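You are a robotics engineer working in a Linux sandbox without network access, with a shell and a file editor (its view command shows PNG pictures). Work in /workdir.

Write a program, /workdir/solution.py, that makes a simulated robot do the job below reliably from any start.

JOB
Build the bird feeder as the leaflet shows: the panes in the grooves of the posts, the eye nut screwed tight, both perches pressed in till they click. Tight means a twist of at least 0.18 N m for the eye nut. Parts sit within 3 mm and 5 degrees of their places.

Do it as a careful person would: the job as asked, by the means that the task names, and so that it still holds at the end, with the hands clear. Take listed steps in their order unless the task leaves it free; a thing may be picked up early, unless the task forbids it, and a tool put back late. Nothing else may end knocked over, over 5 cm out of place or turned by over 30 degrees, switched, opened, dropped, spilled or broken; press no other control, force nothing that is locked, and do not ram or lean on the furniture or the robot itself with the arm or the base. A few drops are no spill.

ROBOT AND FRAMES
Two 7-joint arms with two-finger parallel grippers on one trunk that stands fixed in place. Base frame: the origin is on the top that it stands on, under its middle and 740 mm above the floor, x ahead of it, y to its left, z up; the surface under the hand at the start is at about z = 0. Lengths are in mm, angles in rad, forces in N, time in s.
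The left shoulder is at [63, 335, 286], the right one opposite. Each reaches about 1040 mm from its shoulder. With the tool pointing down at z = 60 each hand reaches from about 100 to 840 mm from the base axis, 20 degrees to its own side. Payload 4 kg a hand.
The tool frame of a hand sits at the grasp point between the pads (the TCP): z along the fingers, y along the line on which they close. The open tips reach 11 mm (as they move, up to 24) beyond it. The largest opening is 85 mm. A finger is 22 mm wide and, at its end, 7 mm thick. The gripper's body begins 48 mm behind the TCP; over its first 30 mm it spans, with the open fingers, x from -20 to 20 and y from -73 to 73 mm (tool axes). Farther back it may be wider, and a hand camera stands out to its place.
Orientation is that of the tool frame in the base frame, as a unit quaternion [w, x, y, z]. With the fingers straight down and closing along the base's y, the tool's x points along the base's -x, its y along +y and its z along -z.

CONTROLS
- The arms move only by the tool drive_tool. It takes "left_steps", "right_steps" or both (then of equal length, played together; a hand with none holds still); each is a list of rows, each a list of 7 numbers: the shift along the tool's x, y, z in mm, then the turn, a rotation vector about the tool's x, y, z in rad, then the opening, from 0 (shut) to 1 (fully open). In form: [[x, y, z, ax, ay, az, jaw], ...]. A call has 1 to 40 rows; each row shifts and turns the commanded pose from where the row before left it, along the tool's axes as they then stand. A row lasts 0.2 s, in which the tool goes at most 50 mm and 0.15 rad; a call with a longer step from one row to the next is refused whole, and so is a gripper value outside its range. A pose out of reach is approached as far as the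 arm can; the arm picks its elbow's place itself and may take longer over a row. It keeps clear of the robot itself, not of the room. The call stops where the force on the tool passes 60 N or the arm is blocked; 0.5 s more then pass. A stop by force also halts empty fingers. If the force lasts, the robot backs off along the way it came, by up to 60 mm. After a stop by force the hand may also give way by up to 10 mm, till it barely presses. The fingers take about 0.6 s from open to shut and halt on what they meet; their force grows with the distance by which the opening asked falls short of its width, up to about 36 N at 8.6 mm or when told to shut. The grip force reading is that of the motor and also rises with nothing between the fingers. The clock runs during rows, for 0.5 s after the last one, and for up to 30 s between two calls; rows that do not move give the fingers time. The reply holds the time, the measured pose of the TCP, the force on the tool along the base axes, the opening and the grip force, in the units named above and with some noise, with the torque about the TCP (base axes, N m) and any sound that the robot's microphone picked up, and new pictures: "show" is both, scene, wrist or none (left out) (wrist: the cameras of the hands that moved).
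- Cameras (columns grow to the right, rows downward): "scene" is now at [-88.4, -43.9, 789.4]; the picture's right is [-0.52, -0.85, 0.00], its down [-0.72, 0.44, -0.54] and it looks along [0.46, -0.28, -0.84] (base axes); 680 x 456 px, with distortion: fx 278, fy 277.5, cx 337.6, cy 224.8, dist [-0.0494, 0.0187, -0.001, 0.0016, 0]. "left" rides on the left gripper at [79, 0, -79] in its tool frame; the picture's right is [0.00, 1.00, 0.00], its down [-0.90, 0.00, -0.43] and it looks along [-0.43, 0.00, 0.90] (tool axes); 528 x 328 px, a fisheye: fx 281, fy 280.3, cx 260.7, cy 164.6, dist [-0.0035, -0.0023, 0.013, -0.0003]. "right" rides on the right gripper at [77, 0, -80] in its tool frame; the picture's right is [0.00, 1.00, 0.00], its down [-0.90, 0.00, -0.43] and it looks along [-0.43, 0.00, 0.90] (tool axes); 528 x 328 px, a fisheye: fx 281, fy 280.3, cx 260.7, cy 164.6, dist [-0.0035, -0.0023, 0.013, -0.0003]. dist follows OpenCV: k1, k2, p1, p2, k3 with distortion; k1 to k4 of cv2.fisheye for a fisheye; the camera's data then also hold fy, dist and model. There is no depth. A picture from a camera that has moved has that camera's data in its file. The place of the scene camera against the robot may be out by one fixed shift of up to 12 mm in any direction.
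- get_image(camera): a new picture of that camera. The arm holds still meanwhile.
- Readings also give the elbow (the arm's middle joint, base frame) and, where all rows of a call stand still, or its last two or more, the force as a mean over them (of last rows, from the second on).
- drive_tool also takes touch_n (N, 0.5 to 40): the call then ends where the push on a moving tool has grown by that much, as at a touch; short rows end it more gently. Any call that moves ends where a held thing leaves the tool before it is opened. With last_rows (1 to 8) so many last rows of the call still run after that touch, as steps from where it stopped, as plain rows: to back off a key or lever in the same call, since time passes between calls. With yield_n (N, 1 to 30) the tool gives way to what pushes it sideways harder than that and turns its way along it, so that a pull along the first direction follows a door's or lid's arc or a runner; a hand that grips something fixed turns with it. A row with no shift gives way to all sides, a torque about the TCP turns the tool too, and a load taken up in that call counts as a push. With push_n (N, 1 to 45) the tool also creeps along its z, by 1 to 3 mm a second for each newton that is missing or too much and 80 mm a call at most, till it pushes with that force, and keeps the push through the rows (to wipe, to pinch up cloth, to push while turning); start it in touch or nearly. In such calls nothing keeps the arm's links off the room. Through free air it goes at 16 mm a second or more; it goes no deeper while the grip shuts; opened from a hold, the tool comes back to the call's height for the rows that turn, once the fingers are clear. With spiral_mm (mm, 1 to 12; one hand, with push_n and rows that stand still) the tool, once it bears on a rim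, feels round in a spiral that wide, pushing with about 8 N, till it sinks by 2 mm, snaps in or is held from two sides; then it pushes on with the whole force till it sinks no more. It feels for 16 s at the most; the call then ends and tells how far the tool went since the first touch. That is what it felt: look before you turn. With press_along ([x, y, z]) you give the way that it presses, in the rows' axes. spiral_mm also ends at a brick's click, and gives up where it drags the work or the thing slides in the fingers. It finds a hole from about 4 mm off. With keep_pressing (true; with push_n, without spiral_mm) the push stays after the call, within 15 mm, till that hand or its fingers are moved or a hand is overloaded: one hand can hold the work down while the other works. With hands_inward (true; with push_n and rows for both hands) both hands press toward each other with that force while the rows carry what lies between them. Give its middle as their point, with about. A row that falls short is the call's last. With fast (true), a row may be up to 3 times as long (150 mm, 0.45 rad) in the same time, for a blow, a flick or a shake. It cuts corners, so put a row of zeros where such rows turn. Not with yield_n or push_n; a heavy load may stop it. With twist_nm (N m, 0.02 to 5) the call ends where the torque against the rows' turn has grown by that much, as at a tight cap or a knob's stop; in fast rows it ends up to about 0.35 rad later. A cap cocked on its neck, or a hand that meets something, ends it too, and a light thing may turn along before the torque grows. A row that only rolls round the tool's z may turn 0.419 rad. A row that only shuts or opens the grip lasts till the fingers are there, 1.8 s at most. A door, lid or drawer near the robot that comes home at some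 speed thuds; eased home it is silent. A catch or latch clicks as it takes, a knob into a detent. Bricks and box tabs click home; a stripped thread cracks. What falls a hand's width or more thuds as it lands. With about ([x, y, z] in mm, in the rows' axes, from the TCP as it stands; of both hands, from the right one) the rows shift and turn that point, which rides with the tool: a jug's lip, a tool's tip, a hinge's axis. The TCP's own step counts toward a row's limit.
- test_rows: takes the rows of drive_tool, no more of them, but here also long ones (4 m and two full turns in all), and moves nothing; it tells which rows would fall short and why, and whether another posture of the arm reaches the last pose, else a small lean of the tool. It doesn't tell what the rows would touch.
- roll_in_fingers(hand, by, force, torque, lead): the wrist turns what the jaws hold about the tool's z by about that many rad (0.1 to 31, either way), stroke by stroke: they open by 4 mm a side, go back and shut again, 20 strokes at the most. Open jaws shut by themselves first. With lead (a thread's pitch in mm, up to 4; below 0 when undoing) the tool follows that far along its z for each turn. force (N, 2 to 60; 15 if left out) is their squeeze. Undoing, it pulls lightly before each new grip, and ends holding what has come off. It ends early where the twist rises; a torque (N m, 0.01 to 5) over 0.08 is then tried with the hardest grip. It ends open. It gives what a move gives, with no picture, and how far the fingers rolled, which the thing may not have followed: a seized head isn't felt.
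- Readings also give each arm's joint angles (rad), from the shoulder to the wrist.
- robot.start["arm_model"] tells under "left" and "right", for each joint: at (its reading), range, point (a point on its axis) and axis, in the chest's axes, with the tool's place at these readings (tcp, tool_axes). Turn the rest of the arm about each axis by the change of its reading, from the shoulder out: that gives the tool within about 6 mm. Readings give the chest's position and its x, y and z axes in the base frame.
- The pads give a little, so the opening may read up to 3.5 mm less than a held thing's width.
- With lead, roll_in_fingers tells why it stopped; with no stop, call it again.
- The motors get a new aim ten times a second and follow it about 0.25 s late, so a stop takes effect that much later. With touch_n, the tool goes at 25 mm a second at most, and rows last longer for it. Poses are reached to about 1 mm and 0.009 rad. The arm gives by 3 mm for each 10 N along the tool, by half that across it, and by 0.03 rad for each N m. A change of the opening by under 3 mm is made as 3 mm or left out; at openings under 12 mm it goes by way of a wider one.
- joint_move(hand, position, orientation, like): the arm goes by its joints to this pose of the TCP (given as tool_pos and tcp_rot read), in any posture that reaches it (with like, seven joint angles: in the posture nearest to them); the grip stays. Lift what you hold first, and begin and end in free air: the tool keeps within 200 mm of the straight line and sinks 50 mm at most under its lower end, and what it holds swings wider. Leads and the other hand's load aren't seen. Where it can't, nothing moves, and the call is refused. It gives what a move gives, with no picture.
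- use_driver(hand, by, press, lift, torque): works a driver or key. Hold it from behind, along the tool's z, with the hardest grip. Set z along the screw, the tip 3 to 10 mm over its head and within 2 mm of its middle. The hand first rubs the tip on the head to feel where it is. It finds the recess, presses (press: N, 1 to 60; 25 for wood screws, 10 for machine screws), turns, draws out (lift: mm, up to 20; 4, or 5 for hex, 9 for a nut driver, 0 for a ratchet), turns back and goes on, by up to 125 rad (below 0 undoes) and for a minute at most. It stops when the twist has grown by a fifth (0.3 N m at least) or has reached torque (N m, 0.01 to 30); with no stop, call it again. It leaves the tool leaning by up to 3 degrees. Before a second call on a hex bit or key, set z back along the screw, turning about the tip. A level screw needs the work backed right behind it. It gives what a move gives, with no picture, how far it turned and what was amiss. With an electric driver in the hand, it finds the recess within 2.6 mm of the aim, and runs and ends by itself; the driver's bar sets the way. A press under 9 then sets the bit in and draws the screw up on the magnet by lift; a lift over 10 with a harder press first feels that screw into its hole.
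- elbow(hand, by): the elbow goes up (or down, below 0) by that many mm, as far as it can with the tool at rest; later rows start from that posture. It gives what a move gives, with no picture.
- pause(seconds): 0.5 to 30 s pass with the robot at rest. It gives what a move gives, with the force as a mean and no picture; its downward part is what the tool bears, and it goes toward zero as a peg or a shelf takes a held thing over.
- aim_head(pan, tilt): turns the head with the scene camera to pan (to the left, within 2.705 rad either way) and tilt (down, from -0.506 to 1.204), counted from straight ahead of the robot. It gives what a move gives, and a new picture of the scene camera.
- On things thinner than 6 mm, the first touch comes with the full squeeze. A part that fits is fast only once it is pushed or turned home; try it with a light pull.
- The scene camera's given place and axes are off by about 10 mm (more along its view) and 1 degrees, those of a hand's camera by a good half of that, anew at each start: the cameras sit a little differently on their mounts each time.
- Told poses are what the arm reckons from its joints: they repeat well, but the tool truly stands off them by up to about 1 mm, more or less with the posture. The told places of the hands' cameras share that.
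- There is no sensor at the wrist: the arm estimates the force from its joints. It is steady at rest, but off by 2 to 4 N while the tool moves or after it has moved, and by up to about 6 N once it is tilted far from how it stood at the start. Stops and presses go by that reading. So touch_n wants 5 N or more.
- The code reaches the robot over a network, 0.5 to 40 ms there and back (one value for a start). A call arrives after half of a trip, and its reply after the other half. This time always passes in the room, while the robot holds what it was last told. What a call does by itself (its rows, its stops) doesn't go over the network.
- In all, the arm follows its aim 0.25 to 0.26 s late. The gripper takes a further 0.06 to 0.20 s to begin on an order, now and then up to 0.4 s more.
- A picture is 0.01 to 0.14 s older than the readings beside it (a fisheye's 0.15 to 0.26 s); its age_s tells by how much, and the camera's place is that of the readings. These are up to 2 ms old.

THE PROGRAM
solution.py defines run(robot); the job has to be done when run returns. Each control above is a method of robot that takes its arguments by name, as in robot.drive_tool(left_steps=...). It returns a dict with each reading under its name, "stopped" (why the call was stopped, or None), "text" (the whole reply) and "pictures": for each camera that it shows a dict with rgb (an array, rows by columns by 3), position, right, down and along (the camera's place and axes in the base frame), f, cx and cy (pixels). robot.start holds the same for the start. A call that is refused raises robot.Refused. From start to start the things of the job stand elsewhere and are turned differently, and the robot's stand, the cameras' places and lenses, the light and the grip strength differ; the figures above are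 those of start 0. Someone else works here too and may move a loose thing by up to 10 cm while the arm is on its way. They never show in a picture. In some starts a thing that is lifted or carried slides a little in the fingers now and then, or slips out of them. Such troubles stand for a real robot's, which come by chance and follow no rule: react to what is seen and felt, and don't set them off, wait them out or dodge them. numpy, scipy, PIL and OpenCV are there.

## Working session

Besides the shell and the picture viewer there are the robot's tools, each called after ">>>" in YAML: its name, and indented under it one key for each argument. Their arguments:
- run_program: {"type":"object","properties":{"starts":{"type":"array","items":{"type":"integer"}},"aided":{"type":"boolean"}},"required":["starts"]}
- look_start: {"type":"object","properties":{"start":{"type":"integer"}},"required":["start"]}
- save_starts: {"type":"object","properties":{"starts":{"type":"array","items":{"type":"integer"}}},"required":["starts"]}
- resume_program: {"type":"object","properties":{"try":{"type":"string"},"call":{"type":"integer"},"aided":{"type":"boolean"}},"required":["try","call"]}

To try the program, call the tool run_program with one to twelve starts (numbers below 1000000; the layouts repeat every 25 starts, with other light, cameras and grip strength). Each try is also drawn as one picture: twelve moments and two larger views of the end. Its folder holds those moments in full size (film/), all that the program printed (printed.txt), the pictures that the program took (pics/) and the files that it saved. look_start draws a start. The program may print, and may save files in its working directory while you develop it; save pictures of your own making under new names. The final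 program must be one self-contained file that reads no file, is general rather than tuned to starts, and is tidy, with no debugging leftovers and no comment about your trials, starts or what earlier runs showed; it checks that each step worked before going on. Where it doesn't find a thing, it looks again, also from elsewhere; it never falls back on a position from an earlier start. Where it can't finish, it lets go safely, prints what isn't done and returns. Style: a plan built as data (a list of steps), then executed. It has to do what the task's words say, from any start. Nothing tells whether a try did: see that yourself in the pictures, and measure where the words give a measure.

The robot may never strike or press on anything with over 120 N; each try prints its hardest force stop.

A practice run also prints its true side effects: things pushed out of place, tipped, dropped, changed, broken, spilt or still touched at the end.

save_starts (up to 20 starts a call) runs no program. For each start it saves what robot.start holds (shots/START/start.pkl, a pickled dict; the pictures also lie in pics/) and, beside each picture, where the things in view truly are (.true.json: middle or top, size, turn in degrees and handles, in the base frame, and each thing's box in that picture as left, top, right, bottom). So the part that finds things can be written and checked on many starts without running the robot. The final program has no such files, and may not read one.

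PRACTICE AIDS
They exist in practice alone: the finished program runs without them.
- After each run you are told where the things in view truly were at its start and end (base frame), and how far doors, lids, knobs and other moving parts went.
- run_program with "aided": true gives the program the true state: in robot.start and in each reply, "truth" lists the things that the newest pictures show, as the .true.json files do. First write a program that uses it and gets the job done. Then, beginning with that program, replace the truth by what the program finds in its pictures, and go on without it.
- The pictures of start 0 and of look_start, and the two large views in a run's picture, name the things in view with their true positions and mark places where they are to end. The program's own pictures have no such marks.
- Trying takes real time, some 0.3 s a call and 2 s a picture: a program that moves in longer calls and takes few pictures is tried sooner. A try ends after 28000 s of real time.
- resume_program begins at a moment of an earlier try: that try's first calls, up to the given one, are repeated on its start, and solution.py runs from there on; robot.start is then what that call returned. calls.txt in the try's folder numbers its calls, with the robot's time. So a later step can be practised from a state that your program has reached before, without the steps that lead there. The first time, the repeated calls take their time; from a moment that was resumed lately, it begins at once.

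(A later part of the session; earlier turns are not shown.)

```bash
cd /workdir && cat src/60_handling.py
```

```text
# ---------------------------------------------------------------- taking a part and setting it in

NEARLY = np.array([0.45, 0.45, 0.45, 9.0])      # by so much the axes and the place of like poses differ


def suitability(bench, tool, grip, obstacles, rise, at_least):
    """The room that a grip has at a pose and on its way there, less a toll for an awkward posture."""
    tool = backed_off(tool, 2.0 * grip.feel)
    strain = max(bench.arm.strain(pose) for pose in (tool, backed_off(tool), raised(tool, rise), raised(tool, rise + 100)))
    toll = 8 * max(strain - 0.6, 0) + 0.02 * angle_between(tool[:3, 2], -UP)
    way = [(tool, grip.opening), (tool, grip.width), (backed_off(tool, 20), grip.opening), (backed_off(tool), grip.opening)]
    room = GOOD_ROOM if strain < 0.95 else 0.0
    for pose, gap in way + [(raised(tool, share * rise), grip.width) for share in (0.3, 0.6, 1)]:
        if room > max(at_least + toll, 0.5):
            room = bench.room(pose, gap, obstacles, room)
    return room - toll if room > max(at_least + toll, 0.5) else -np.inf


def best_turn(bench, part, pose, grip, rise, at_least, turns=()):
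    """Among the turns of a part that make no difference, the one that suits a grip best: its merit and pose."""
    obstacles, best = bench.fixtures(part), (at_least, None)
    for each in sorted((pose @ spin for spin in turns or part.kind.turns), key=lambda each: (each @ grip.pose)[2, 2]):
        tool = each @ grip.pose
        toll = 2.0 * sum(np.allclose(miss, tool, atol=NEARLY) for miss in part.misses)
        if tool[2, 2] < 0.1 and toll < 4:
            merit = suitability(bench, tool, grip, obstacles, rise, best[0] + toll) - toll
            best = (merit, each) if merit > best[0] else best
    return best


def best_target(bench, part, grip, targets, at_least=-np.inf):
    """The target that suits a grip best, with its merit."""
    best = (at_least, None)
    for target in targets:
        is_seat = target.base is bench.floor
        for short in np.arange(0, part.kind.slides * is_seat + 1, 6):
            toll, rise = 0.05 * short + target.toll, target.entry + HOVER - short
            if GOOD_ROOM - toll > best[0] < 0.5 * GOOD_ROOM:
                merit, pose = best_turn(bench, part, raised(target.pose, short), grip, rise, best[0] + toll,
                                        part.kind.seat_turns * is_seat)
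                if pose is not None:
                    place = target.place @ inv(raised(target.pose, short)) @ pose
                    best = (merit - toll, replace(target, place=place, short=short))
    return best


def unblocked(bench, part, targets):
    """The targets that no other loose part is in the way of."""
    others = [other for other in bench.parts if other.kind.grips and other.seat is None and other is not part and not other.lost]
    return [target for target in targets
            if all(part.kind.shape.gap(other.kind.shape, inv(raised(target.pose, share * target.entry)) @ other.pose, 1.0) > 0.5
                   for other in others for share in (0, 0.5, 1))]


def seats(bench, part):
    return unblocked(bench, part, free_seats(bench, part.kind))


def homes(bench, part):
    """Places like the one that a part came from, where it can be stood to be taken afresh."""
    kind = part.kind
    if kind.slender:
        places = [place @ spin for place in holders(bench, kind, part) for spin in spins(4 if kind is POSTS else 1)]
        targets = [Target(bench.rack, place, RACK_TOP - place[2, 3]) for place in places]
    else:
        place = shift(-40, 0, BOARD_TOP) if kind is NUTS else inv(bench.board.pose) @ part.home     # the nut came on a peg
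        targets = [Target(bench.board, place @ spin, 0.0) for spin in spins({NUTS: 8, ROOFS: 4}.get(kind, 1))]
    return unblocked(bench, part, targets)


def laid(kind, up, spot, bearing):
    """The pose of a part on a spot, with one of its directions up and its head along a bearing."""
    pose = swing(up, UP)
    pose = turn("z", bearing - heading(pose[:3, 0 if kind is PERCHES else 2])) @ pose
    points = apply(pose, kind.shape.skin)
    return shift(*np.subtract(spot, (*points[:, :2].mean(0), points[:, 2].min()))) @ pose


def leads_on(bench, part, pose, goals):
    """Whether a hand could take a part from a pose to one of some goals."""
    trial, supposed = copy(bench), replace(part, pose=pose, misses=())
    trial.parts, trial.load = [supposed if each is part else each for each in bench.parts], None
    for targets, side in itertools.product(goals, part.kind.hands):
        trial.arm = getattr(bench, side)
        if choose_grip(trial, supposed, targets(trial, supposed), enough=0.0):
            return True
    return False


def lay_bys(bench, part, righted=True):
    """Poses on a free end of the table from which a part can be taken on. It is righted, at least so far that it
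    topples into the way in which it lies best, or it is only turned about."""
    kind, spot, up, targets = part.kind, LAY_BYS[bench.arm.side], part.pose[2, :3], []
    rest = max(((lie @ spin)[2, :3] for lie in kind.lies[:1 if righted else None] for spin in spins(24 if kind is CONES else 4)),
               key=lambda way: way @ up)
    slants = sorted({min(share * (kind.topples if righted else 50), angle_between(rest, up)) for share in (0, 0.5, 1)})
    stands = rest[2] > 0.9 and kind is not PERCHES
    for aside in (0, 40, -40, 80, -80, 130, -130, 180)[:8 if stands else 5]:
        bearing = heading(bench.arm.shoulder - spot) + aside
        pose = laid(kind, rest, spot, bearing)
        if stands or leads_on(bench, part, pose, (homes, seats) if righted else (homes, lay_bys)):
            targets += [Target(None, laid(kind, apply(swing(rest, up, slant), rest), spot, bearing), 0.0, toll=0.02 * slant)
                        for slant in slants]
    there = [target for target in targets if part is not bench.load and apart(kind, target.pose, part.pose) < 12]
    return unblocked(bench, part, sorted((target for target in targets if target not in there), key=lambda target: target.toll))


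def turnabouts(bench, part):
    return lay_bys(bench, part, righted=False)


def choose_grip(bench, part, targets, enough=0.5 * GOOD_ROOM):
    """A grip that takes a part and sets it in one of the targets: the grip, the turn of the part that it is meant
    for, and the target."""
    kind, best = part.kind, (-np.inf, None)
    to_seat = any(target.base is bench.floor for target in targets)
    grips = [*kind.grips, *kind.spare_grips * (not to_seat)]
    for grip in grips * bool(targets):
        here, pose = best_turn(bench, part, part.pose, grip, 30.0, best[0] + 0.1)
        if pose is not None:
            there, target = best_target(bench, part, grip, targets, best[0] + 0.1)
            best = (min(here, there), (grip, pose, target)) if target else best
        if best[0] > enough:
            break
    note("grip", enough, bench.arm.side, best[0], *(best[1] and (grips.index(best[1][0]), best[1][1] @ best[1][0].pose, best[1][2].pose @ best[1][0].pose, best[1][2].short) or ()))
    return best[1]


def look_closely(bench, part, above):
    """Mends the pose of a part from where the hand sets out to grip it or, if that view is flat or poor, from over it.

    A surprise is checked from all round. A pane in its slot goes by the rack.
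    """
    arm, slot, planned = bench.arm, slot_of(bench, part), part.pose
    if slot is not None:
        bench.travel(above)
        sight(bench, bench.rack)
        part.pose = nearest_turn(PANES, bench.rack.pose @ slot, planned)
        return
    tools = []
    for aside in (0, 60, -60, 120, -120):
        over = (looking(part.middle, far, arm.posture(above)[6] + aside, pitch) for pitch in (20, 35) for far in (190, 240, 290))
        tools += itertools.islice(filter(bench.fits, over), len(tools) < 2)
    steep = unit(part.middle - (above @ CAMERA)[:3, 3])[2] < -0.55
    for tool in [above] + tools if steep else tools + [above]:
        bench.travel(tool)
        views = [arm.picture()]
        if confirm(bench, part, views, ((3, 0.5, 1), [planned])):
            break
    else:
        part.lost = True
        raise Trouble(f"the {part.kind.name} is not where it was seen")
    if apart(part.kind, planned, part.pose) > 3.5:
        confirm(bench, part, views + views_round(bench, part.middle, 190), ((2, 1, 1), [planned, part.pose]))


def holds(arm, grip):
    return abs(arm.gap - grip.width) < min(2.5, grip.width / 2)


def let_go(bench):
    arm, part = bench.arm, bench.load
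    bench.load, part.fast = None, part.kind is PERCHES and bench.snapped
    arm.grip(bench.grip.opening)
    arm.move(backed_off(arm.aim, 35), step=12.0)


def lift_from_feeder(bench):
    """Lifts the load a little. If the feeder comes along, both are set down again."""
    arm, part, floor, low, seen = bench.arm, bench.load, bench.floor, bench.arm.pose, []
    for height in (0, 14):
        arm.lift(height)
        kind, others = as_built(bench, floor)
        seen.append(fit(kind.shape, levelled(floor.pose), [arm.picture()], FLAT, others))
    (before, plain), (after, still) = seen
    note("lifted", plain, still, apart(FLOORS, before, after))
    if plain > FAINT and (still < min(0.7 * plain, SURE) or apart(FLOORS, before, after) > 8):
        arm.move(low, step=2.0, touch_n=15)
        let_go(bench)
        part.lost, floor.lost, part.fast = True, True, part.kind is PERCHES
        raise Trouble("the feeder comes along with what is lifted")


def grasp(bench, part, grip, target):
    arm, tool = bench.arm, part.pose @ grip.pose
    if arm.error(backed_off(tool)) > 10:
        bench.travel(backed_off(tool))
    arm.opening = grip.opening
    bench.sounds.clear()
    stopped = arm.move(backed_off(tool, 35), backed_off(tool, 14), step=15.0)
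    stopped = stopped or arm.move(backed_off(tool, -3.0 * grip.feel), step=1.5 if grip.feel else 4.0, touch_n=6)
    if stopped and grip.feel:
        arm.move(raised(arm.aim, 1.2))
    elif not stopped and not grip.feel:
        arm.settle(tool)
    if arm.error(tool) < 6:
        arm.grip(0)
    note("gripped", arm.gap, untwist(inv(tool) @ arm.pose)[:3])
    if not holds(arm, grip):
        arm.grip(grip.opening)
        arm.move(backed_off(arm.aim), step=10.0)
        part.lost = True
        raise Trouble(f"the fingers missed the {part.kind.name}")
    between_pads = untwist(inv(arm.pose) @ tool) * (1, 0, 1, 0, 1, 0)
    bench.load, bench.grip, bench.in_hand, bench.target = part, grip, twist(between_pads) @ inv(grip.pose), target
    lifted = raised(arm.aim, 30)
    if at_feeder(bench, part):
        lift_from_feeder(bench)
    part.misses = ()
    arm.move(lifted, step=8.0)


def pick(bench, part, goals):
    """Takes a part up for one of its goals, after a close look at it; False if no grip fits."""
    arm, slot = bench.arm, slot_of(bench, part)
    if slot is not None:
        part.pose = bench.rack.pose @ slot
    for leeway in (5, 5, 8, np.inf):
        choice = choose_grip(bench, part, goals(bench, part))
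        if choice is None:
            break
        grip, planned, target = choice
        part.pose, arm.opening = planned, max(grip.opening, min(arm.opening, 40))
        try:
            look_closely(bench, part, backed_off(planned @ grip.pose))
            if apart(part.kind, planned, part.pose) < leeway:
                grasp(bench, part, grip, target)
                return True
        except Trouble:
            part.misses += (part.pose @ grip.pose,)
            raise
    return False


def ways_out(bench, part):
    """Level shifts that take a part past all else: first those to where it can be gripped, then any short ones."""
    def room(way):
        back = inv(shift(*way + 2 * UP) @ part.pose)
        return min(part.kind.shape.gap(other, back @ where, 1.0) for other, where in bench.fixtures(part))

    ways, least, others = circle(1, 0, 12) @ bench.floor.pose[:3, :3].T, room(0 * UP) - 0.7, []
    ways = sorted(ways, key=lambda way: way @ (bench.floor.middle - part.middle))
    targets = [target for goals in (homes, lay_bys, turnabouts) for target in goals(bench, part)]
    for length in range(10, 151, 10):
        ways = [way for way in ways if room(length * way) > least and part.middle[0] + (length + 70) * way[0] < TABLE_EDGE]
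        for way in ways * (length == 20 or length % 30 == 0):
            if leads_on(bench, part, shift(*length * way) @ part.pose, [lambda *_: targets]):
                yield length * way
            elif length <= 30:
                others.append(length * way)
    yield from others


def bearings_on(part):
    """Poses in which the lowest edge of the shut fingertips bears on a part, the best first."""
    points = apply(part.pose, part.kind.shape.skin)
    for spot, tilt in itertools.product(apply(part.pose, part.kind.handles), (25, 0, 45, 60)):
        top = points[np.linalg.norm((points - spot)[:, :2], axis=1) < 6, 2].max(initial=spot[2])
        for towards, yaw in itertools.product(range(0, 360 if tilt else 1, 30), range(0, 360, 90 if tilt else 30)):
            tool = turn("z", towards) @ turn("y", tilt) @ turn("z", yaw) @ DOWN
            yield shift(*spot[:2], top) @ tool @ shift(*np.sign(tool[2, :2].round(1)) * (11, 7), -fingertip(0))


def drag(bench, part):
    """Drags a part into the open, with the shut fingertips bearing on it; False if there is no way."""
    arm, obstacles, shut = bench.arm, bench.fixtures(part), Grip(UPRIGHT, 0, 0)
    tools = [tool for tool in bearings_on(part) if suitability(bench, tool, shut, obstacles, 18.0, 0.0) > 0]
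    for way in ways_out(bench, part) if tools else ():
        for tool in tools:
            if all(suitability(bench, shift(*share * way) @ tool, shut, obstacles, 18.0, 0.0) > 0 for share in (1, 0.6, 0.3)):
                note("drag", way, tool)
                arm.grip(0)
                bench.travel(raised(tool, 18))
                part.lost, force = True, float(np.clip(8 + arm.force[2], 4, 14))
                arm.move(raised(tool, -4), step=1.5, touch_n=6)
                arm.press(force)
                note("bears", force, (arm.pose - tool)[:3, 3], arm.force)
                arm.press(force, way)
                note("dragged", (arm.pose - tool)[:3, 3], arm.force)
                arm.lift(20)
                return True
    return False


def take(bench, kind):
    """Takes up a loose part for its seat or, if no grip allows that, for a place from which it can be taken afresh.

    A stray part comes first if it lies at the feeder, and last if it lies among the others. If no grip gets at it,
    it is dragged out for the next try.
    """
    parts = [part for part in bench.loose(kind) if not part.fast]
    parts.sort(key=lambda part: np.linalg.norm(part.middle - bench.floor.middle))
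    strays = [part for part in parts if all(apart(kind, home.pose, part.pose) > 8 for home in homes(bench, part))]
    for part in sorted(parts, key=lambda part: part in strays and not at_feeder(bench, part)):
        for goals, side in itertools.product([seats] + [homes, lay_bys, turnabouts] * (part in strays), kind.hands):
            bench.use(getattr(bench, side))
            if pick(bench, part, goals):
                return
    for part, side in itertools.product(strays, kind.hands):
        bench.use(getattr(bench, side))
        if drag(bench, part):
            break
    for part in parts:
        part.lost, part.misses = True, ()
    raise Trouble(f"no grip fits the {kind.name}")


def retarget(bench, *goals):
    """Gives the load the first of some goals that suits the way in which it is held now."""
    grip = replace(bench.grip, pose=inv(bench.in_hand), feel=False)
    targets = (best_target(bench, bench.load, grip, each(bench, bench.load))[1] for each in goals)
    bench.target = next(filter(None, targets), bench.target)


def gauge_load(bench, views):
    """Finds how the load sits in the fingers: nearly as it did, or slid and swung between the pads."""
    arm, part, shape = bench.arm, bench.load, bench.load.kind.shape
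    others, pads = bench.things(part) + [(hand(arm.gap), arm.pose)], arm.pose @ shift(z=15)
    found = [fit(shape, part.pose, views, (0.8, 0.6, 0.8, 0.4, 0.7, 0.4), others, pads)]
    for sunk, swung in itertools.product((0, 9, 18), (0, 11, -11, 22, -22)):
        start = raised(pads, -sunk) @ turn("y", swung) @ inv(pads) @ part.pose
        found.append(fit(shape, start, views, (6, 0.6, 6, 0.4, 6, 0.4), others, pads))
    merits = [support(shape, pose, views, others) - 0.2 * apart(part.kind, pose, part.pose) - (number > 0)
              for number, (pose, _) in enumerate(found)]
    pose, share = found[np.argmax(merits)]
    note("held", part, pose, share, views, merits[0], max(merits[1:]), np.argmax(merits))
    if share >= FAINT:
        slid, bench.in_hand = apart(part.kind, pose, part.pose) > 4, inv(arm.pose) @ pose
        if slid:
            retarget(bench, lambda *_: [bench.target], seats, homes, lay_bys, turnabouts)
    return share >= FAINT


def mouth_of(bench):
    """Where the load should be as it begins to engage: a pane goes by the tops of its two posts."""
    target = bench.target
    pose = raised(target.pose, target.entry)
    if bench.load.kind is PANES and target.base is bench.floor:
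        posts = sorted(bench.built(POSTS), key=lambda post: np.linalg.norm((post.seat - target.place)[:2, 3]))[:2]
        tops = sorted(apply(inv(target.place) @ post.seat, (0, 0, POST_LENGTH)).tolist() for post in posts)
        pose = pose @ shift(*np.mean(tops, axis=0)[:2]) @ turn("z", heading(np.subtract(tops[1], tops[0])))
    return pose


def sight_in(bench):
    """Brings the load just above its target, going by pictures of both. A slender one comes in higher, as it may hang low."""
    arm, part = bench.arm, bench.load
    skin, height = part.kind.shape.skin, HOVER + 10 * part.kind.slender
    for _ in range(5):
        if not holds(arm, bench.grip):
            raise Dropped(f"the {part.kind.name} is no longer between the pads")
        base = bench.target.base
        bench.travel(raised(mouth_of(bench), height) @ inv(bench.in_hand))
        if part.kind.slender and base is bench.floor:
            bench.watch()
        views = sight(bench, base) if base else [arm.picture()]
        if part.kind is PANES and base is bench.floor:
            gauge_posts(bench, views)
        if gauge_load(bench, views):
            if np.abs(apply(raised(mouth_of(bench), height), skin) - apply(arm.pose @ bench.in_hand, skin)).max() < 3:
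                return True
        elif not bench.target.entry:
            return True
    return False


def screw(arm, degrees, force, **options):
    """Turns the hand clockwise, bearing down so that the floor does not turn along."""
    rows, rest = int(degrees / 11.5) + 1, [np.zeros(6)] * 2
    return arm.play(rest + [(0, 0, 0, 0, 0, np.radians(degrees) / rows)] * rows + rest, push_n=force, **options)


def lower(bench, aside):
    """Lowers the load into its target by touch; if it does not get there, lifts it out again and says so."""
    arm, kind, target = bench.arm, bench.load.kind, bench.target
    goal, mouth = (pose @ inv(bench.in_hand) for pose in (target.pose, mouth_of(bench) @ shift(*aside)))

    def height():
        return arm.pose[2, 3] - goal[2, 3]

    arm.move(raised(mouth, 4), step=10.0)
    stopped = arm.move(raised(mouth, -min(7, target.entry - target.short) if target.short else -7), step=1.5, touch_n=6)
    note("entered", bool(stopped), height(), arm.force, aside, untwist(inv(mouth_of(bench)) @ arm.pose @ bench.in_hand)[:3])
    if not target.entry:
        return True
    if kind is NUTS:
        if stopped and abs(height() - target.entry + 1) < 2.5:
            screw(arm, max(arm.posture(arm.pose)[6] - STROKE_END, 30), 8, twist_nm=0.4)
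            target.place = inv(bench.floor.pose) @ arm.pose @ bench.in_hand
            return True
    elif stopped and height() > target.entry - 5 and not any(kind.gropes):
        arm.press(8, spiral_mm=3)
        note("spiral", height(), arm.pose[:3, 3] - goal[:3, 3])
        goal = shift(*(arm.pose - goal)[:2, 3]) @ goal
    if height() < target.entry - 3 and kind is not NUTS:
        if height() > target.short + 12:
            arm.move(raised(goal, target.short + 8 * (not target.short)), step=5.0, touch_n=8)
        if not target.short:
            arm.move(raised(goal, -8), step=1.5, touch_n=6)
        if not target.short and height() > 1.2:
            arm.press(14)
        note("lowered", height(), arm.force)
        if -6 < height() < target.short + {ROOFS: 3, CONES: 120}.get(kind, 8) or kind is PERCHES and bench.snapped:
            return True
        if target.base is bench.floor:
            lift_from_feeder(bench)
    arm.move(shift(*(arm.aim - mouth)[:2, 3]) @ raised(mouth, HOVER), step=12.0)
    return False


def place(bench):
    """Sets the load in its target. If that fails again and again, it is to be set down and taken afresh."""
    part = bench.load
    for way in ((0, 0), (1, 1), (-1, -1), (-1, 1), (1, -1))[:5 if any(part.kind.gropes) else 3]:
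        if sight_in(bench) and lower(bench, np.multiply(way, part.kind.gropes)):
            part.pose, part.lost = bench.target.pose, bench.target.base is None
            if bench.target.base is bench.floor:
                part.seat, bench.unchecked = bench.target.place, part
            return let_go(bench)
    retarget(bench, homes, lay_bys)
    raise Trouble(f"the {part.kind.name} does not go in")


def put_back(bench):
    retarget(bench, homes, lay_bys, turnabouts)
    place(bench)


def is_seated(bench, part):
    """Whether a part is as near to a seat as it has to be, with some to spare while it can still be mended."""
    offs = [untwist(inv(nearest_turn(part.kind, bench.floor.pose @ seat, part.pose)) @ part.pose) for seat in part.kind.seats]
    return any(np.all(np.abs(off) < spread(part.kind.play) * (1.7 if part.fast else 1)) for off in offs)


def inspect(bench):
    """Checks that the part set in last is in its seat; if not, it counts as lost."""
    part = bench.unchecked
    bench.use(bench.right)
    views = sight_from_above(bench, part.middle if part.kind is PERCHES else bench.floor.middle)
    slacks = (0.7, 1.5) if part.kind.slender else (0.4, 2.0) if part.kind is NUTS else (2.0,)
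    trials = [((across, 1.5, 0.5), [part.pose]) for across in slacks]
    seen = confirm(bench, part, views, *trials, enough=FAINT)
    note("inspected", seen, untwist(inv(nearest_turn(part.kind, nearest_seat(part), part.seat)) @ part.seat) * (1, 1, 1, 57, 57, 57))
    bench.unchecked = None
    if not seen or not is_seated(bench, part):
        part.seat, part.lost = None, True
        raise Trouble(f"the {part.kind.name} does not seem to sit as it should")
    if part.kind is PANES:
        bench.put(part, bench.floor.pose @ nearest_seat(part))
    if part.kind.slender:
        gauge_posts(bench, views)
```

```bash
cd /workdir && cat src/70_steps.py src/80_plan.py; cat x5.py x5a.py; cat build.py
```

```text
# ---------------------------------------------------------------- the steps

def draw_in(bench):
    """If the far notches or the space over the rod are hardly in reach, eases the floor nearer and squares it, by its rod."""
    find_parts(bench, FLOORS)
    floor = nearest_turn(FLOORS, bench.floor.pose, UPRIGHT)
    strain = max(bench.left.strain(floor @ hold((NOTCH_AT, 15, NOTCH_FLOOR + 40), 90, -55, 40)),
                 bench.right.strain(floor @ hold((0, 0, ROD_TOP + 190), 180)))
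    goal = shift(np.clip(MIDDLE[0] - floor[0, 3], -35, 0)) @ floor @ turn("z", np.clip(-heading(floor[:3, 0]), 0, 18))
    note("strain", strain, floor, goal)
    if strain < 0.94 or any(FLOOR.gap(shape, inv(goal) @ pose, 3.0) < 3 for shape, pose in bench.things(bench.floor)):
        return
    arm, grip = bench.use(bench.right), Grip(hold((0, 0, ROD_TOP - 8), 180), 2 * ROD_RADIUS, 30)
    arm.opening = grip.opening
    bench.travel(backed_off(floor @ grip.pose))
    sight(bench, bench.floor)
    tool = nearest_turn(FLOORS, bench.floor.pose, floor) @ grip.pose
    bench.floor.lost = True
    try:
        arm.move(tool, step=8.0)
        arm.grip(0)
        if holds(arm, grip):
            arm.move(raised(tool, 4), raised(goal @ grip.pose, 4), goal @ grip.pose, step=3.0)
    finally:
        arm.grip(grip.opening)
        arm.move(backed_off(arm.aim), step=12.0)
    find_parts(bench, FLOORS)
    if apart(FLOORS, goal, bench.floor.pose) > 20:
        raise Trouble("the floor has not come along")


def straighten(bench):
    """Pushes leaning posts upright with the side of the shut fingers."""
    arm = bench.use(bench.right)
    for _ in range(3):
        pushes = [(post, axis, lean) for post in bench.built(POSTS)
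                  for axis, lean in enumerate(lean_of(post)) if abs(lean) > 1.4]
        for post, axis, lean in pushes:
            way = -np.sign(lean) * bench.floor.pose[:3, axis]
            top = apply(bench.floor.pose @ nearest_seat(post), (0, 0, POST_LENGTH + fingertip(0) - 9))
            aside = bench.floor.pose[:3, 1 - axis] * lean_of(post)[1 - axis]
            ends = [upright(top + aside - way * (POST_HALF + 10.7), heading(way) + yaw) for yaw in (0, 180)]
            end = min(ends, key=arm.strain)
            start = shift(*(-way * (abs(lean) + 5))) @ end
            if min(bench.room(tool, 0, bench.fixtures(post), 2.0) for tool in (start, end)) > 1:
                arm.grip(0)
                bench.travel(start)
                note("push", axis, lean, arm.move(end, step=1.5, touch_n=10), arm.force)
                arm.move(start, raised(start, 20), step=10.0)
        if not pushes:
            return
        gauge_posts(bench, sight_from_above(bench, bench.floor.middle))


def install(bench, kind, count):
    """Sees to it that so many parts of a kind are in their seats."""
    for _ in range(7):
        if bench.load and bench.floor.lost and not bench.load.kind.slender:
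            put_back(bench)
        find_parts(bench, kind, RACKS if kind.slender else BOARDS)
        if bench.unchecked:
            inspect(bench)
        for part in bench.loose(kind):
            if part is not bench.load and is_seated(bench, part):
                part.seat = inv(bench.floor.pose) @ part.pose
        if len(bench.built(kind)) >= count:
            return
        if bench.load is None:
            if kind in (PANES, ROOFS):
                straighten(bench)
            take(bench, kind)
        place(bench)
    raise Trouble(f"the {kind.name} is not in yet")


def turn_nut(bench, nut):
    """Screws the nut down in half turns and, once it drags, in small steps. Returns the twist that it took last,
    which is what the reading falls by as the fingers open."""
    arm, grip, axis = bench.arm, NUTS.grips[0], bench.floor.pose[:2, 3]
    yaw, drags, twists = STROKE_END + (heading(nut.pose[:3, 0]) - STROKE_END) % 180, False, [0.0]
    arm.opening = grip.opening
    bench.travel(upright((*axis, EYE_LEVEL + 30), yaw))
    while twists[-1] < 1.8 * TIGHT and min(twists[-3:]) < 1.25 * TIGHT:
        yaw += 180 * (yaw < STROKE_END + (-20 if drags else 10))
        tool = upright((*axis, EYE_LEVEL), yaw)
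        arm.move(tool, step=6.0)
        arm.move(tool)
        arm.grip(0)
        if not holds(arm, grip) or len(twists) > 45:
            raise Trouble("the eye nut does not get tight")
        stopped = screw(arm, 11, 19) if drags else screw(arm, yaw - STROKE_END, 13, twist_nm=0.25)
        held, yaw = arm.moment[2], arm.posture(arm.pose)[6]
        note("stroke", bool(stopped), yaw, held, arm.pose[:3, 3] - tool[:3, 3], arm.force, arm.gap)
        bench.put(nut, shift(*axis, ROOF_TOP + 1) @ turn("z", yaw))
        arm.grip(grip.opening)
        twists.append(held - arm.moment[2])
        note("twist", twists[-1])
        drags = bool(stopped) or twists[-1] > 0.07
    return twists[-1]


def tighten(bench):
    install(bench, NUTS, 1)
    arm = bench.use(bench.right)
    nut = bench.unchecked = bench.built(NUTS)[0]
    try:
        twist_taken = turn_nut(bench, nut)
    finally:
        arm.grip(NUTS.grips[0].opening)
        arm.move(raised(arm.aim, 35), step=12.0)
    inspect(bench)
    if nut.seat[2, 3] > ROOF_TOP + 2.5:
        raise Trouble("the eye nut binds before it is down")
    print(f"The eye nut took a twist of {twist_taken:.2f} N m.")


def fingertips_on(bench, perch):
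    """Picks a hand, and a pose in which its shut fingertips bear on a perch near its middle."""
    obstacles, best = bench.fixtures(perch), (-np.inf, None)
    for _ in map(bench.use, (bench.left, bench.right)):
        for roll, spin, lean, x in itertools.product((0, 15, -15, 30, -30), spins(2), (0, 30, -30, 42, -42, 55, -55),
                                                     (0, 15, -15, 30, -30)):
            tips = hold((x, 0, PERCH_RADIUS), lean=lean, reach=reach_for(0, 0, lean))
            tool, toll = bench.floor.pose @ nearest_seat(perch) @ spin @ turn("x", roll) @ tips, 0.15 * abs(roll)
            merit = suitability(bench, tool, Grip(tips, 0, 0), obstacles, 10.0, best[0] + toll) - toll
            best = (merit, tool) if merit > best[0] else best
        note("press", bench.arm.side, *best)
        if best[1] is not None:
            return best[1]
    raise Trouble("the fingertips do not get at the perch")


def click_in(bench, count):
    """Presses the perch that lies loose in its notches, harder and harder till it snaps."""
    install(bench, PERCHES, count)
    for perch in bench.built(PERCHES):
        if not perch.fast and not bench.snapped:
            tool, arm = fingertips_on(bench, perch), bench.arm
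            arm.grip(0)
            bench.travel(raised(tool, 10))
            bench.unchecked = perch
            arm.move(raised(tool, -5), step=1.5, touch_n=6)
            note("touch", (arm.pose - tool)[:3, 3], arm.force)
            at_rest = arm.force
            for force in (15, 25, 35, 45):
                if not bench.snapped and arm.error(tool) < 5:
                    drift = (arm.pose - tool)[:3, 3] - 0.3 * (arm.force - at_rest)
                    arm.move(shift(*-drift[:2]) @ arm.aim)
                    arm.press(force)
                    note("pressed", force, (arm.pose - tool)[:3, 3], arm.force)
            arm.lift(12)
            if not bench.snapped:
                raise Trouble("the perch did not click")
        perch.fast = True
    if bench.unchecked:
        inspect(bench)


def withdraw(bench):
    bench.use(bench.other(bench.arm))
    bench.park()


def empty_hand(bench):
    """Puts the load back or, failing that, down on whatever is under it."""
    arm = bench.arm
    if bench.load:
        try:
            put_back(bench)
        except Trouble:
            arm.move(raised(arm.aim, -arm.aim[2, 3]), step=5.0, touch_n=6)
            arm.grip(bench.grip.opening)
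            bench.load = None


# ---------------------------------------------------------------- the plan

PLAN = [
    ("move the left hand aside", Bench.park),
    ("find the floor", calibrate),
    ("find the other parts", find_parts),
    ("learn where the left hand's camera sits", calibrate_left),
    ("bring the floor within easy reach", draw_in),
    ("set the seed cone over the rod", install, CONES, 1),
    *((f"set post {count} in its socket", install, POSTS, count) for count in (1, 2, 3, 4)),
    *((f"slide pane {count} into its grooves", install, PANES, count) for count in (1, 2, 3, 4)),
    ("set the roof on", install, ROOFS, 1),
    ("start the eye nut on the rod", install, NUTS, 1),
    ("screw the eye nut tight", tighten),
    ("lay perch 1 in its notches", install, PERCHES, 1),
    ("press perch 1 in", click_in, 1),
    ("lay perch 2 in its notches", install, PERCHES, 2),
    ("press perch 2 in", click_in, 2),
]
PATIENCE = 10       # with the troubles of one step


def carry_out(bench, title, action, *arguments):
    patience = PATIENCE
    while patience > 0:
        try:
            action(bench, *arguments)
            return True
        except Trouble as trouble:
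            print(f"{title}: {trouble}")
            patience -= trouble.weight
            if isinstance(trouble, Dropped) and bench.load:
                bench.things()
                bench.load.lost, bench.load, bench.arm.opening = True, None, bench.grip.opening
    return False


def run(robot):
    bench = Bench(robot)
    undone = list(PLAN)
    while undone and carry_out(bench, *undone[0]):
        undone.pop(0)
    carry_out(bench, "set down what the hand holds", empty_hand)
    carry_out(bench, "take the hands away", withdraw)
    print("Not done: " + "; ".join(title for title, *_ in undone) if undone else "The bird feeder is built.")

# practice only: let go of the load part of the way through a carry
_drive = Bench.drive; _done = []; _rng = []; _armed = []
_pick = pick
def pick(bench, part, goals):
    ok = _pick(bench, part, goals); _armed[:] = [1] * (ok and goals is seats); return ok
def _dropping(self, arm, route):
    part = self.load
    if self.laden(arm) and route and _armed:
        _armed.clear(); _done.append(part)
        if not _rng: _rng.append(np.random.default_rng(int(abs(self.right.mount).sum() * 1e4) + SEED))
        if _rng[0].random() < ODDS.get(part.kind.name, 0) - _done.count(part) + 1:
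            poses = [arm.aim]
            for g in route: poses += arm.between(poses[-1], g, 15.0)
            k = _rng[0].integers(1, len(poses) - 3)
            arm.follow(poses[1:k + 1]); arm.grip(min(85, self.grip.width + 14)); arm.play(np.zeros((4, 6))); arm.grip(0)
            log('INJECT', part.kind.name, k, len(poses), ps(arm.pose @ self.in_hand))
            raise Dropped("INJECTED")
    return _drive(self, arm, route)
Bench.drive = _dropping
_print = print
def print(*a): log('!!', *a) if 'GAVE' not in a[0] and 'END' not in a[0] else _print(*a)
PATIENCE = 12
SEED = 11; ODDS = {'seed cone': 0.6, 'post': 0.35, 'pane': 0.35, 'roof': 0.5, 'eye nut': 1.7, 'perch': 0.5}
PLAN[16] = ("skip", lambda b: None); DEV['goon'] = True
import sys,glob,pickle,re
# usage: build.py [last|- [statefile|- [extra.py]]]   |  build.py final
s=''.join(open(f).read() for f in sorted(glob.glob('/workdir/src/[1-8]*.py')))
a=sys.argv[1:]
if a[:1]!=['final']:
    s+=open('/workdir/devtail.py').read().replace('DEVSTATE',open('/workdir/devstate.py').read())
    s+='LAST = %s\n'%(a[0] if a and a[0]!='-' else None)
    st=None
    if len(a)>1 and a[1]!='-':
        st=pickle.load(open(a[1],'rb'))['state']; print('resume at call',st['calls']); st=pickle.dumps(st)
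    s+='STATE = %r\n'%st
    for f in a[2:]: s+=open(f).read()
else:
    s=re.sub(r'(?m)^ *note\(.*\)\n','',s)
    assert 'note(' not in s
compile(s,'solution.py','exec')
open('/workdir/solution.py','w').write(s)
```

```bash
cd /workdir && cat src/55_looking.py; cat m6.out; ps aux | grep m6 | head
```

```text
# ---------------------------------------------------------------- keeping track of the parts

FLAT = (4, 4, 0.7, 0.1, 0.1, 3)
VIEWPOINTS = ((0, 22), (35, 42), (-35, 12), (-20, 50), (20, 28), (-40, 36))     # so far round, and off the plumb line


def views_round(bench, spot, distance):
    """Pictures of a place from three sides, as far as the hand gets there, and with empty fingers out of the way.

    After each search in vain they are taken from elsewhere.
    """
    arm, views = bench.arm, []
    bench.park()
    bearing, (slant, pitch) = heading(np.subtract(spot, arm.shoulder)), VIEWPOINTS[bench.vain % len(VIEWPOINTS)]
    for yaw in (60, 180, 300)[::1 if arm.posture(arm.pose)[6] < bearing + 180 else -1]:
        tools = [looking(np.array(spot), distance + farther, bearing + yaw + slant + aside, pitch + steeper)
                 for farther in (0, 50, 110) for steeper in (0, 12, -12) for aside in (0, 30, -30)]
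        for tool in itertools.islice(filter(bench.fits, tools), 5):
            if bench.route(arm, tool, 14.0):
                bench.travel(tool)
                if bench.load is None and bench.room(tool, FULL_GAP, bench.fixtures(), 20.0) == 20:
                    arm.opening = FULL_GAP
                views.append(arm.picture())
                break
    if not views:
        raise Trouble("the hand cannot get where it would see enough")
    return views


def look_over(bench, spot):
    """Pictures of a place from high up. Loose things that are not where they were count as lost."""
    bench.rise()
    if bench.load is None:
        bench.use(bench.right if spot[1] < 200 else bench.left)
    tall = bool(bench.built(POSTS)) and np.linalg.norm((bench.floor.middle - spot)[:2]) < 130
    views = views_round(bench, (*spot[:2], 70 * tall), 360 + bench.hang())
    for part in bench.parts:
        near = np.linalg.norm((part.middle - spot)[:2]) < 130
        if near and part.seat is None and part is not bench.load and not part.lost:
            part.lost = not confirm(bench, part, views)
    return views


def as_built(bench, part):
    """The kind to look for, and all the other things. The floor is one shape with what is built on it."""
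    with_it = bench.built() if part is bench.floor else []
    shape = Shape().add(part.kind.shape, np.eye(4))
    for each in with_it:
        shape.add(each.kind.shape, each.seat)
    return replace(part.kind, shape=shape) if with_it else part.kind, bench.things(part, *with_it)


def trusted(pose, before, views):
    """A fitted pose. One level view tells too little of how far off a thing is, so that stays as it was."""
    way = views[0].camera[:3, 2]
    return pose if len(views) > 1 or way[2] < -0.3 else shift(*way * (way @ (before - pose)[:3, 3])) @ pose


def confirm(bench, part, views, *trials, enough=SURE):
    """How surely the pictures show a part, whose pose is then mended; 0 if that is not enough.

    Each trial gives a slack, poses to start from and, if they are guessed, True.
    """
    kind, others = as_built(bench, part)
    best = (None, 0.0)
    for slack, poses, *guessed in trials or [((3, 1, 1), [part.pose]) if kind.grips else ((4, 0.7, 0.1), [levelled(part.pose)])]:
        if best[1] < QUITE_SURE:
            found = recognise(kind, poses, views, slack, others, any(guessed), margin=4.0 * (part.seat is not None))
            best = max(best, found, key=lambda each: each[1])
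    pose, sure = best
    note("seen", part, pose, sure, views)
    if sure < enough:
        return 0.0
    bench.put(part, trusted(nearest_turn(kind, pose, part.pose), part.pose, views))
    return sure


def nearest_turn(kind, pose, like):
    """Of all the poses that come to the same as one, that which is most like another."""
    pose = max((pose @ spin for spin in kind.turns), key=lambda each: np.trace(like[:3, :3].T @ each[:3, :3]))
    return pose @ twist(np.r_[0, 0, 0, untwist(inv(pose) @ like)[3:] * kind.round_about])


def holders(bench, kind, part):
    """The places in the rack that a part of this kind comes in, but for those that others take up."""
    places = {POSTS: [shift(x, y, RACK_TOP - TENON) for x, y in rack_holes()],
              PANES: [shift(x, y, BOARD_TOP) @ turn("z", 90) for x, y in pane_slots()]}.get(kind, [])
    taken = [nearest_turn(kind, other.pose, bench.rack.pose @ turn("z", 90))[:3, 3]
             for other in bench.loose(kind) if other is not part and not other.lost]
    return [place for place in places
            if all(np.linalg.norm((bench.rack.pose @ place)[:3, 3] - other) > 12 for other in taken)]


def free_seats(bench, kind):
    """Those farthest from the rack come first. The nearest is the easiest to get at, so it is saved for last."""
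    taken = [nearest_seat(part)[:3, 3] for part in bench.built(kind)]
    seats = [seat for seat in kind.seats if not any(np.allclose(seat[:3, 3], other) for other in taken)]
    seats.sort(key=lambda seat: -(bench.floor.pose @ seat)[1, 3])
    return [Target(bench.floor, seat, kind.entry, toll=0.3 * rank + 3 * (kind.slender and 0 < rank == len(seats) - 1))
            for rank, seat in enumerate(seats)]


def slot_of(bench, part):
    """Where in the rack's frame a pane stands, taken as upright, if it is in one of the slots."""
    for slot in holders(bench, PANES, part) * (part.kind is PANES):
        off = nearest_turn(PANES, inv(bench.rack.pose @ slot) @ part.pose, UPRIGHT)
        if np.all(np.abs(off[:3, 3]) < (25, 5, 5)) and off[2, 2] > 0.99:
            return slot @ shift(x=off[0, 3])
    return None


def at_feeder(bench, part):
    return np.all(np.abs(apply(inv(bench.floor.pose), part.middle)[:2]) < (150, 105))


def locate(bench, part, views, spot):
    """Whether the pictures of a place show a lost part: in a holder or a seat, standing elsewhere, or fallen.

    What is found faintly, in an unlikely place or at the feeder has to bear a closer look.
    """
    (kind, others), last, new = as_built(bench, part), part.pose, part.home is None
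    standing = (nearest_turn(kind, pose, last) for pose in guesses(kind, views, others, spot, 220, tumbled=False))
    if not kind.grips:
        return confirm(bench, part, views, ((4, 0.7, 0.1), [levelled(last)]), ((3, 0.3, 0.1), standing))
    likely = [bench.rack.pose @ place @ turn("x", lean) for place in holders(bench, kind, part)
              for lean in ((-3, 3) if kind is PANES else (0,))]
    likely += [] if new else [last] + [target.pose for target in free_seats(bench, kind)]
    likely = [pose for pose in likely if np.linalg.norm(pose[:2, 3] - spot[:2]) < 220]
    likely = [((1.5, 1, 1), likely)] + [((3, 2, 0.5), standing, True)] * new

    def fallen(pictures, middle, radius):
        return (3, 3, 3), guesses(kind, pictures, others, middle, radius, tumbled=True), True

    for trials in (likely, [fallen(views, spot, 200)]):
        sure = confirm(bench, part, views, *trials, enough=FAINT)
        if sure >= QUITE_SURE and trials is likely and not at_feeder(bench, part):
            return True
        if sure:
            close = views_round(bench, part.middle, 190 + bench.hang())
            if confirm(bench, part, close, ((2, 2, 2), [part.pose]), fallen(close, part.middle, 60)):
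                return True
    part.pose, part.lost = last, True
    return False


def find_parts(bench, *kinds):
    """Looks for the lost parts of some kinds, or of all: first where they are likeliest, then all along the table.

    Other lost parts are only sought in the pictures that this takes.
    """
    looks, tried = [], []

    def needed(part):
        return not kinds or part.kind in (FLOORS, *kinds)

    def look_at(spot):
        spot = np.clip(spot, (430, -700, 0), (620, 300, 0))
        if all(np.linalg.norm(spot - seen) > 50 for _, seen in looks):
            looks.append((look_over(bench, spot), spot))
        return min(looks, key=lambda look: np.linalg.norm(look[1] - spot))

    while lost := [part for part in bench.parts if part.lost and part not in tried]:
        part = max(lost, key=needed)
        tried.append(part)
        spots = [part.middle] + sorted((LEFT, MIDDLE, RIGHT), key=lambda spot: abs(spot[1] - part.middle[1]))
        searched = []
        for views, spot in map(look_at, spots) if needed(part) else list(looks):
            if views not in searched and locate(bench, part, views, spot):
                if part.home is None:
                    part.home = part.pose
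                break
            searched.append(views)
    for part in bench.parts:
        if part.lost and needed(part):
            bench.vain += 1
            raise Trouble(f"the {part.kind.name} is not to be seen")
    bench.vain = 0


def calibrate(bench):
    """Finds the floor, and from views of it all round, where the right hand's camera truly sits."""
    arm, floor, slack = bench.arm, bench.floor, (10, 10, 0.1, 0.05, 0.05, 4)
    bench.rise()
    views, poses = views_round(bench, (*floor.pose[:2, 3], 0), 360), []
    for view in views:
        rough = guesses(FLOORS, [view], bench.things(floor), floor.pose[:3, 3], 250, tumbled=False)
        pose, sure = recognise(FLOORS, rough, [view], (5, 8, 0.5), bench.things(floor))
        poses += [nearest_turn(FLOORS, pose, np.eye(4))] if sure >= SURE else []
    if poses:
        floor.pose = levelled(np.mean(poses, axis=0))
    if len(poses) < max(len(views), 2) or apart(FLOORS, poses[0], poses[-1]) > 45:
        bench.vain += 1
        raise Trouble("the floor is not clearly seen")
    bench.put(floor, fit_mount(FLOOR, floor.pose, views, slack, bench.things(floor), poses)[0])

    def beside_rod(yaw):
        return shift(*floor.pose[:3, 3]) @ turn("z", yaw) @ upright((45, 0, 125), 0)

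    yaws = (50, 140, 230, 320)[::1 if arm.posture(arm.pose)[6] < 180 else -1]
    bench.travel(raised(beside_rod(yaws[0]), 120))
    for last, yaw in zip((None, yaws[0]) + yaws[:-1], yaws[:1] + yaws):
        if last is not None:
            arm.follow([beside_rod(each) for each in np.linspace(last, yaw, 13)] if last != yaw
                       else arm.between(arm.aim, beside_rod(yaw)))
        views.append(arm.picture())
        if fit(FLOOR, floor.pose, views[-1:], (2, 2, 2, 0.5, 0.5, 1), bench.things(floor))[1] < 0.7:
            raise Trouble("the floor has moved")
    pose, share = fit_mount(FLOOR, floor.pose, views, slack, bench.things(floor), [floor.pose] * len(views))
    note("mount", arm.mount[:3], np.degrees(arm.mount[3:]), share)
    if share < 0.8:
        raise Trouble("the views of the floor do not agree")
    bench.put(floor, pose)


def calibrate_left(bench):
    """Finds where the left hand's camera truly sits, from views of the plain board and the parts on it."""
    find_parts(bench)
    arm, board, shape = bench.use(bench.left), bench.board, Shape()
    parts = [part for part in bench.parts if part.kind in (BOARDS, CONES, ROOFS, NUTS, PERCHES)]
    for part in parts:
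        shape.add(part.kind.shape, inv(board.pose) @ part.pose)
    views, others = views_round(bench, board.middle, 230), bench.things(*parts)
    seen = [fit(shape, board.pose, [view], (9, 9, 9, 0.8, 0.8, 0.8), others)[0] for view in views]
    share = fit_mount(shape, board.pose, views, (1, 1, 0.5, 0.1, 0.1, 0.3), others, seen)[1]
    note("mount", len(views), arm.mount[:3], np.degrees(arm.mount[3:]), share)
    if share < 0.6:
        arm.mount[:] = 0
        for part in parts:
            part.lost = True
        raise Trouble("the views of the board do not agree")


def sight(bench, base):
    """New pictures of the floor or a board, whose pose is mended unless the load hides it. The left camera joins in
    if it is watching: it learns its own place from the feeder."""
    views = [bench.arm.picture()]
    kind, others = as_built(bench, base)
    shape, pose = kind.shape, base.pose
    if len(views[0].outline(shape, pose, others)[0]) >= 12:
        pose, share = fit(shape, levelled(pose), views, FLAT, others)
        note("seen", base, pose, share, views)
        if share < SURE:
            base.lost = True
            raise Trouble(f"the {kind.name} is not where it was")
        pose = trusted(pose, base.pose, views)
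        bench.put(base, pose)
    if bench.watching and base is bench.floor:
        view, others = bench.left.picture(), others + [(hand(bench.arm.gap), bench.arm.pose)]
        for slack in ((2, 2, 2, 0.3, 0.3, 0.3), (6, 6, 6, 0.6, 0.6, 0.6)):
            seen, share = fit(shape, pose, [view], slack, others, pivot=shift(*apply(pose, (0, 0, 70))))
            note("side", view.n, share, untwist(inv(pose) @ seen)[:3])
            if share >= 0.7:
                view.mount = untwist(inv(view.told) @ pose @ inv(seen) @ view.camera)
                return views + [view]
    return views


def gauge_posts(bench, views):
    """Mends how the posts lean in their sockets: nearly as they did, or hardly at all."""
    for post in bench.built(POSTS):
        others = bench.things(post) + [(hand(bench.arm.gap), bench.arm.pose)]
        starts = [blend(bench.floor.pose @ nearest_seat(post), post.pose, share) for share in (0.8, 0.0)]
        found = [fit(POST, start, views, (0.1, 0.1, 0.2, 1.2, 1.2, 0.7), others, start @ shift(z=TENON)) for start in starts]
        pose, share = max(found, key=lambda each: support(POST, each[0], views, others))
        bench.put(post, pose if share >= FAINT else starts[0])
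    note("leans", [lean_of(post) for post in bench.built(POSTS)])


def nearest_seat(part):
    """The seat that a built part is meant to have."""
    return min(part.kind.seats, key=lambda seat: np.linalg.norm(seat[:3, 3] - part.seat[:3, 3]))


def lean_of(post):
    """How far the top of a post stands off its place, along the floor's x and y."""
    return (apply(post.seat, (0, 0, POST_LENGTH)) - apply(nearest_seat(post), (0, 0, POST_LENGTH)))[:2]


def sight_from_above(bench, spot):
    """Looks down on a place at the feeder: from over the rod or, if that is out of reach, with the arm stretched out."""
    arm = bench.arm
    yaw, outward = arm.posture(arm.pose)[6], heading(spot - arm.shoulder) + 180
    tools = [shift(*spot[:2]) @ turn("z", yaw + more) @ upright((23, 0, height), 0)
             for height in (CLEAR_HEIGHT, CLEAR_HEIGHT + 40) for more in (0, 30, -30, 70, -70)]
    tools += [looking(spot, far, outward + more, pitch) for pitch in (0, -15, -30) for far in (230, 290) for more in (0, -35, 35)]
    bench.travel(next(filter(bench.fits, tools), tools[0]))
    return sight(bench, bench.floor)
348
cone 36 {'lay_r seatr': 5, 'lay_l seatr': 1, 'turnr lay_r seatr': 5, 'seatr': 22, 'OFF': 2, 'dragr20 homel seatr': 1} tmax 41
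roof 24 {'seatr': 18, 'lay_l homer seatr': 1, 'lay_r seatr': 4, 'homer seatr': 1} tmax 13
perch 48 {'seatl': 37, 'homel seatl': 9, 'homer seatl': 1, 'seatr': 1} tmax 21
pane 144 {'dragr20 seatr': 3, 'seatr': 109, 'lay_r seatr': 12, 'homer seatr': 3, 'homer homer homer homer homer homer homer homer LOOP': 2, 'NODRAG': 3, 'homer homer homer homer homer homer homer LOOP': 4, 'dragr20 lay_r seatr': 1, 'dragr20 dragr20 dragr20 dragr20 dragr20 dragr20 dragr20 dragr20 dragr20 LOOP': 2, 'dragr20 dragr20 dragr20 dragr20 dragr20 dragr20 dragr20 LOOP': 2, 'dragr20 dragr20 dragr20 dragr20 dragr20 dragr20 dragr20 dragr20 LOOP': 2, 'dragr20 dragr20 dragr20 dragr20 homer seatr': 1} tmax 532
   home:r0 home:r0 home:r0 home:r0 home:r0 home:r0 home:r0 home:r0 LOOP 43 m[541, -248, 66] f[27, -39] tilt 80 hd -130 ny 86
   home:r0 home:r0 home:r0 home:r0 home:r0 home:r0 home:r0 home:r0 LOOP 45 m[555, -234, 65] f[44, -28] tilt 81 hd 30 ny 82
   NODRAG 69 m[498, -206, 70] f[-35, -2] tilt 28 hd 26 ny 65
   home:r0 home:r0 home:r0 home:r0 home:r0 home:r0 home:r0 LOOP 70 m[531, -228, 65] f[-3, -24] tilt 22 hd 64 ny 68
   NODRAG 101 m[661, -122, 20] f[155, 80] tilt 90 hd -40 ny 28
   dragr20 dragr20 dragr20 dragr20 dragr20 dragr20 dragr20 dragr20 dragr20 LOOP 105 m[421, -234, 26] f[-97, -2] tilt 73 hd -36 ny 157
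   dragr20 dragr20 dragr20 dragr20 dragr20 dragr20 dragr20 LOOP 129 m[574, -126, 21] f[33, 100] tilt 90 hd -175 ny 29
   dragr20 dragr20 dragr20 dragr20 dragr20 dragr20 dragr20 dragr20 LOOP 131 m[420, -389, 15] f[-143, -149] tilt 90 hd -178 ny 160
   dragr20 dragr20 dragr20 dragr20 dragr20 dragr20 dragr20 LOOP 186 m[400, -239, 2] f[-141, 5] tilt 90 hd 90 ny 180
   dragr20 dragr20 dragr20 dragr20 dragr20 dragr20 dragr20 dragr20 LOOP 190 m[508, -368, 15] f[-68, -146] tilt 90 hd 12 ny 19
   dragr20 dragr20 dragr20 dragr20 dragr20 dragr20 dragr20 dragr20 dragr20 LOOP 193 m[449, -237, 27] f[-93, -5] tilt 111 hd 160 ny 24
   home:r0 home:r0 home:r0 home:r0 home:r0 home:r0 home:r0 LOOP 216 m[525, -238, 64] f[4, -22] tilt 98 hd 23 ny 104
   home:r0 home:r0 home:r0 home:r0 home:r0 home:r0 home:r0 LOOP 330 m[541, -191, 64] f[9, 25] tilt 26 hd -135 ny 116
   home:r0 home:r0 home:r0 home:r0 home:r0 home:r0 home:r0 LOOP 332 m[545, -197, 64] f[15, 20] tilt 24 hd -133 ny 114
   NODRAG 334 m[513, -246, 72] f[1, -36] tilt 47 hd -43 ny 122
post 96 {'lay_r homer seatr': 33, 'seatr': 17, 'homer seatr': 30, 'lay_r seatr': 10, 'dragr20 lay_r homer seatr': 1, 'NODRAG': 1, 'dragr20 dragr20 dragr20 dragr20 dragr20 dragr20 dragr20 dragr20 dragr20 dragr20 LOOP': 1, 'turnr lay_r homer seatr': 2, 'dragr120 lay_r homer seatr': 1} tmax 40
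   NODRAG 125 m[576, -258, 33] f[24, -32] tilt 84 hd 27 ny 92
   dragr20 dragr20 dragr20 dragr20 dragr20 dragr20 dragr20 dragr20 dragr20 dragr20 LOOP 154 m[495, -344, 9] f[-9, -93] tilt 90 hd -180 ny 180
agent     8627  0.0  0.0   4320  2684 ?        S    15:29   0:00 grep m6
```

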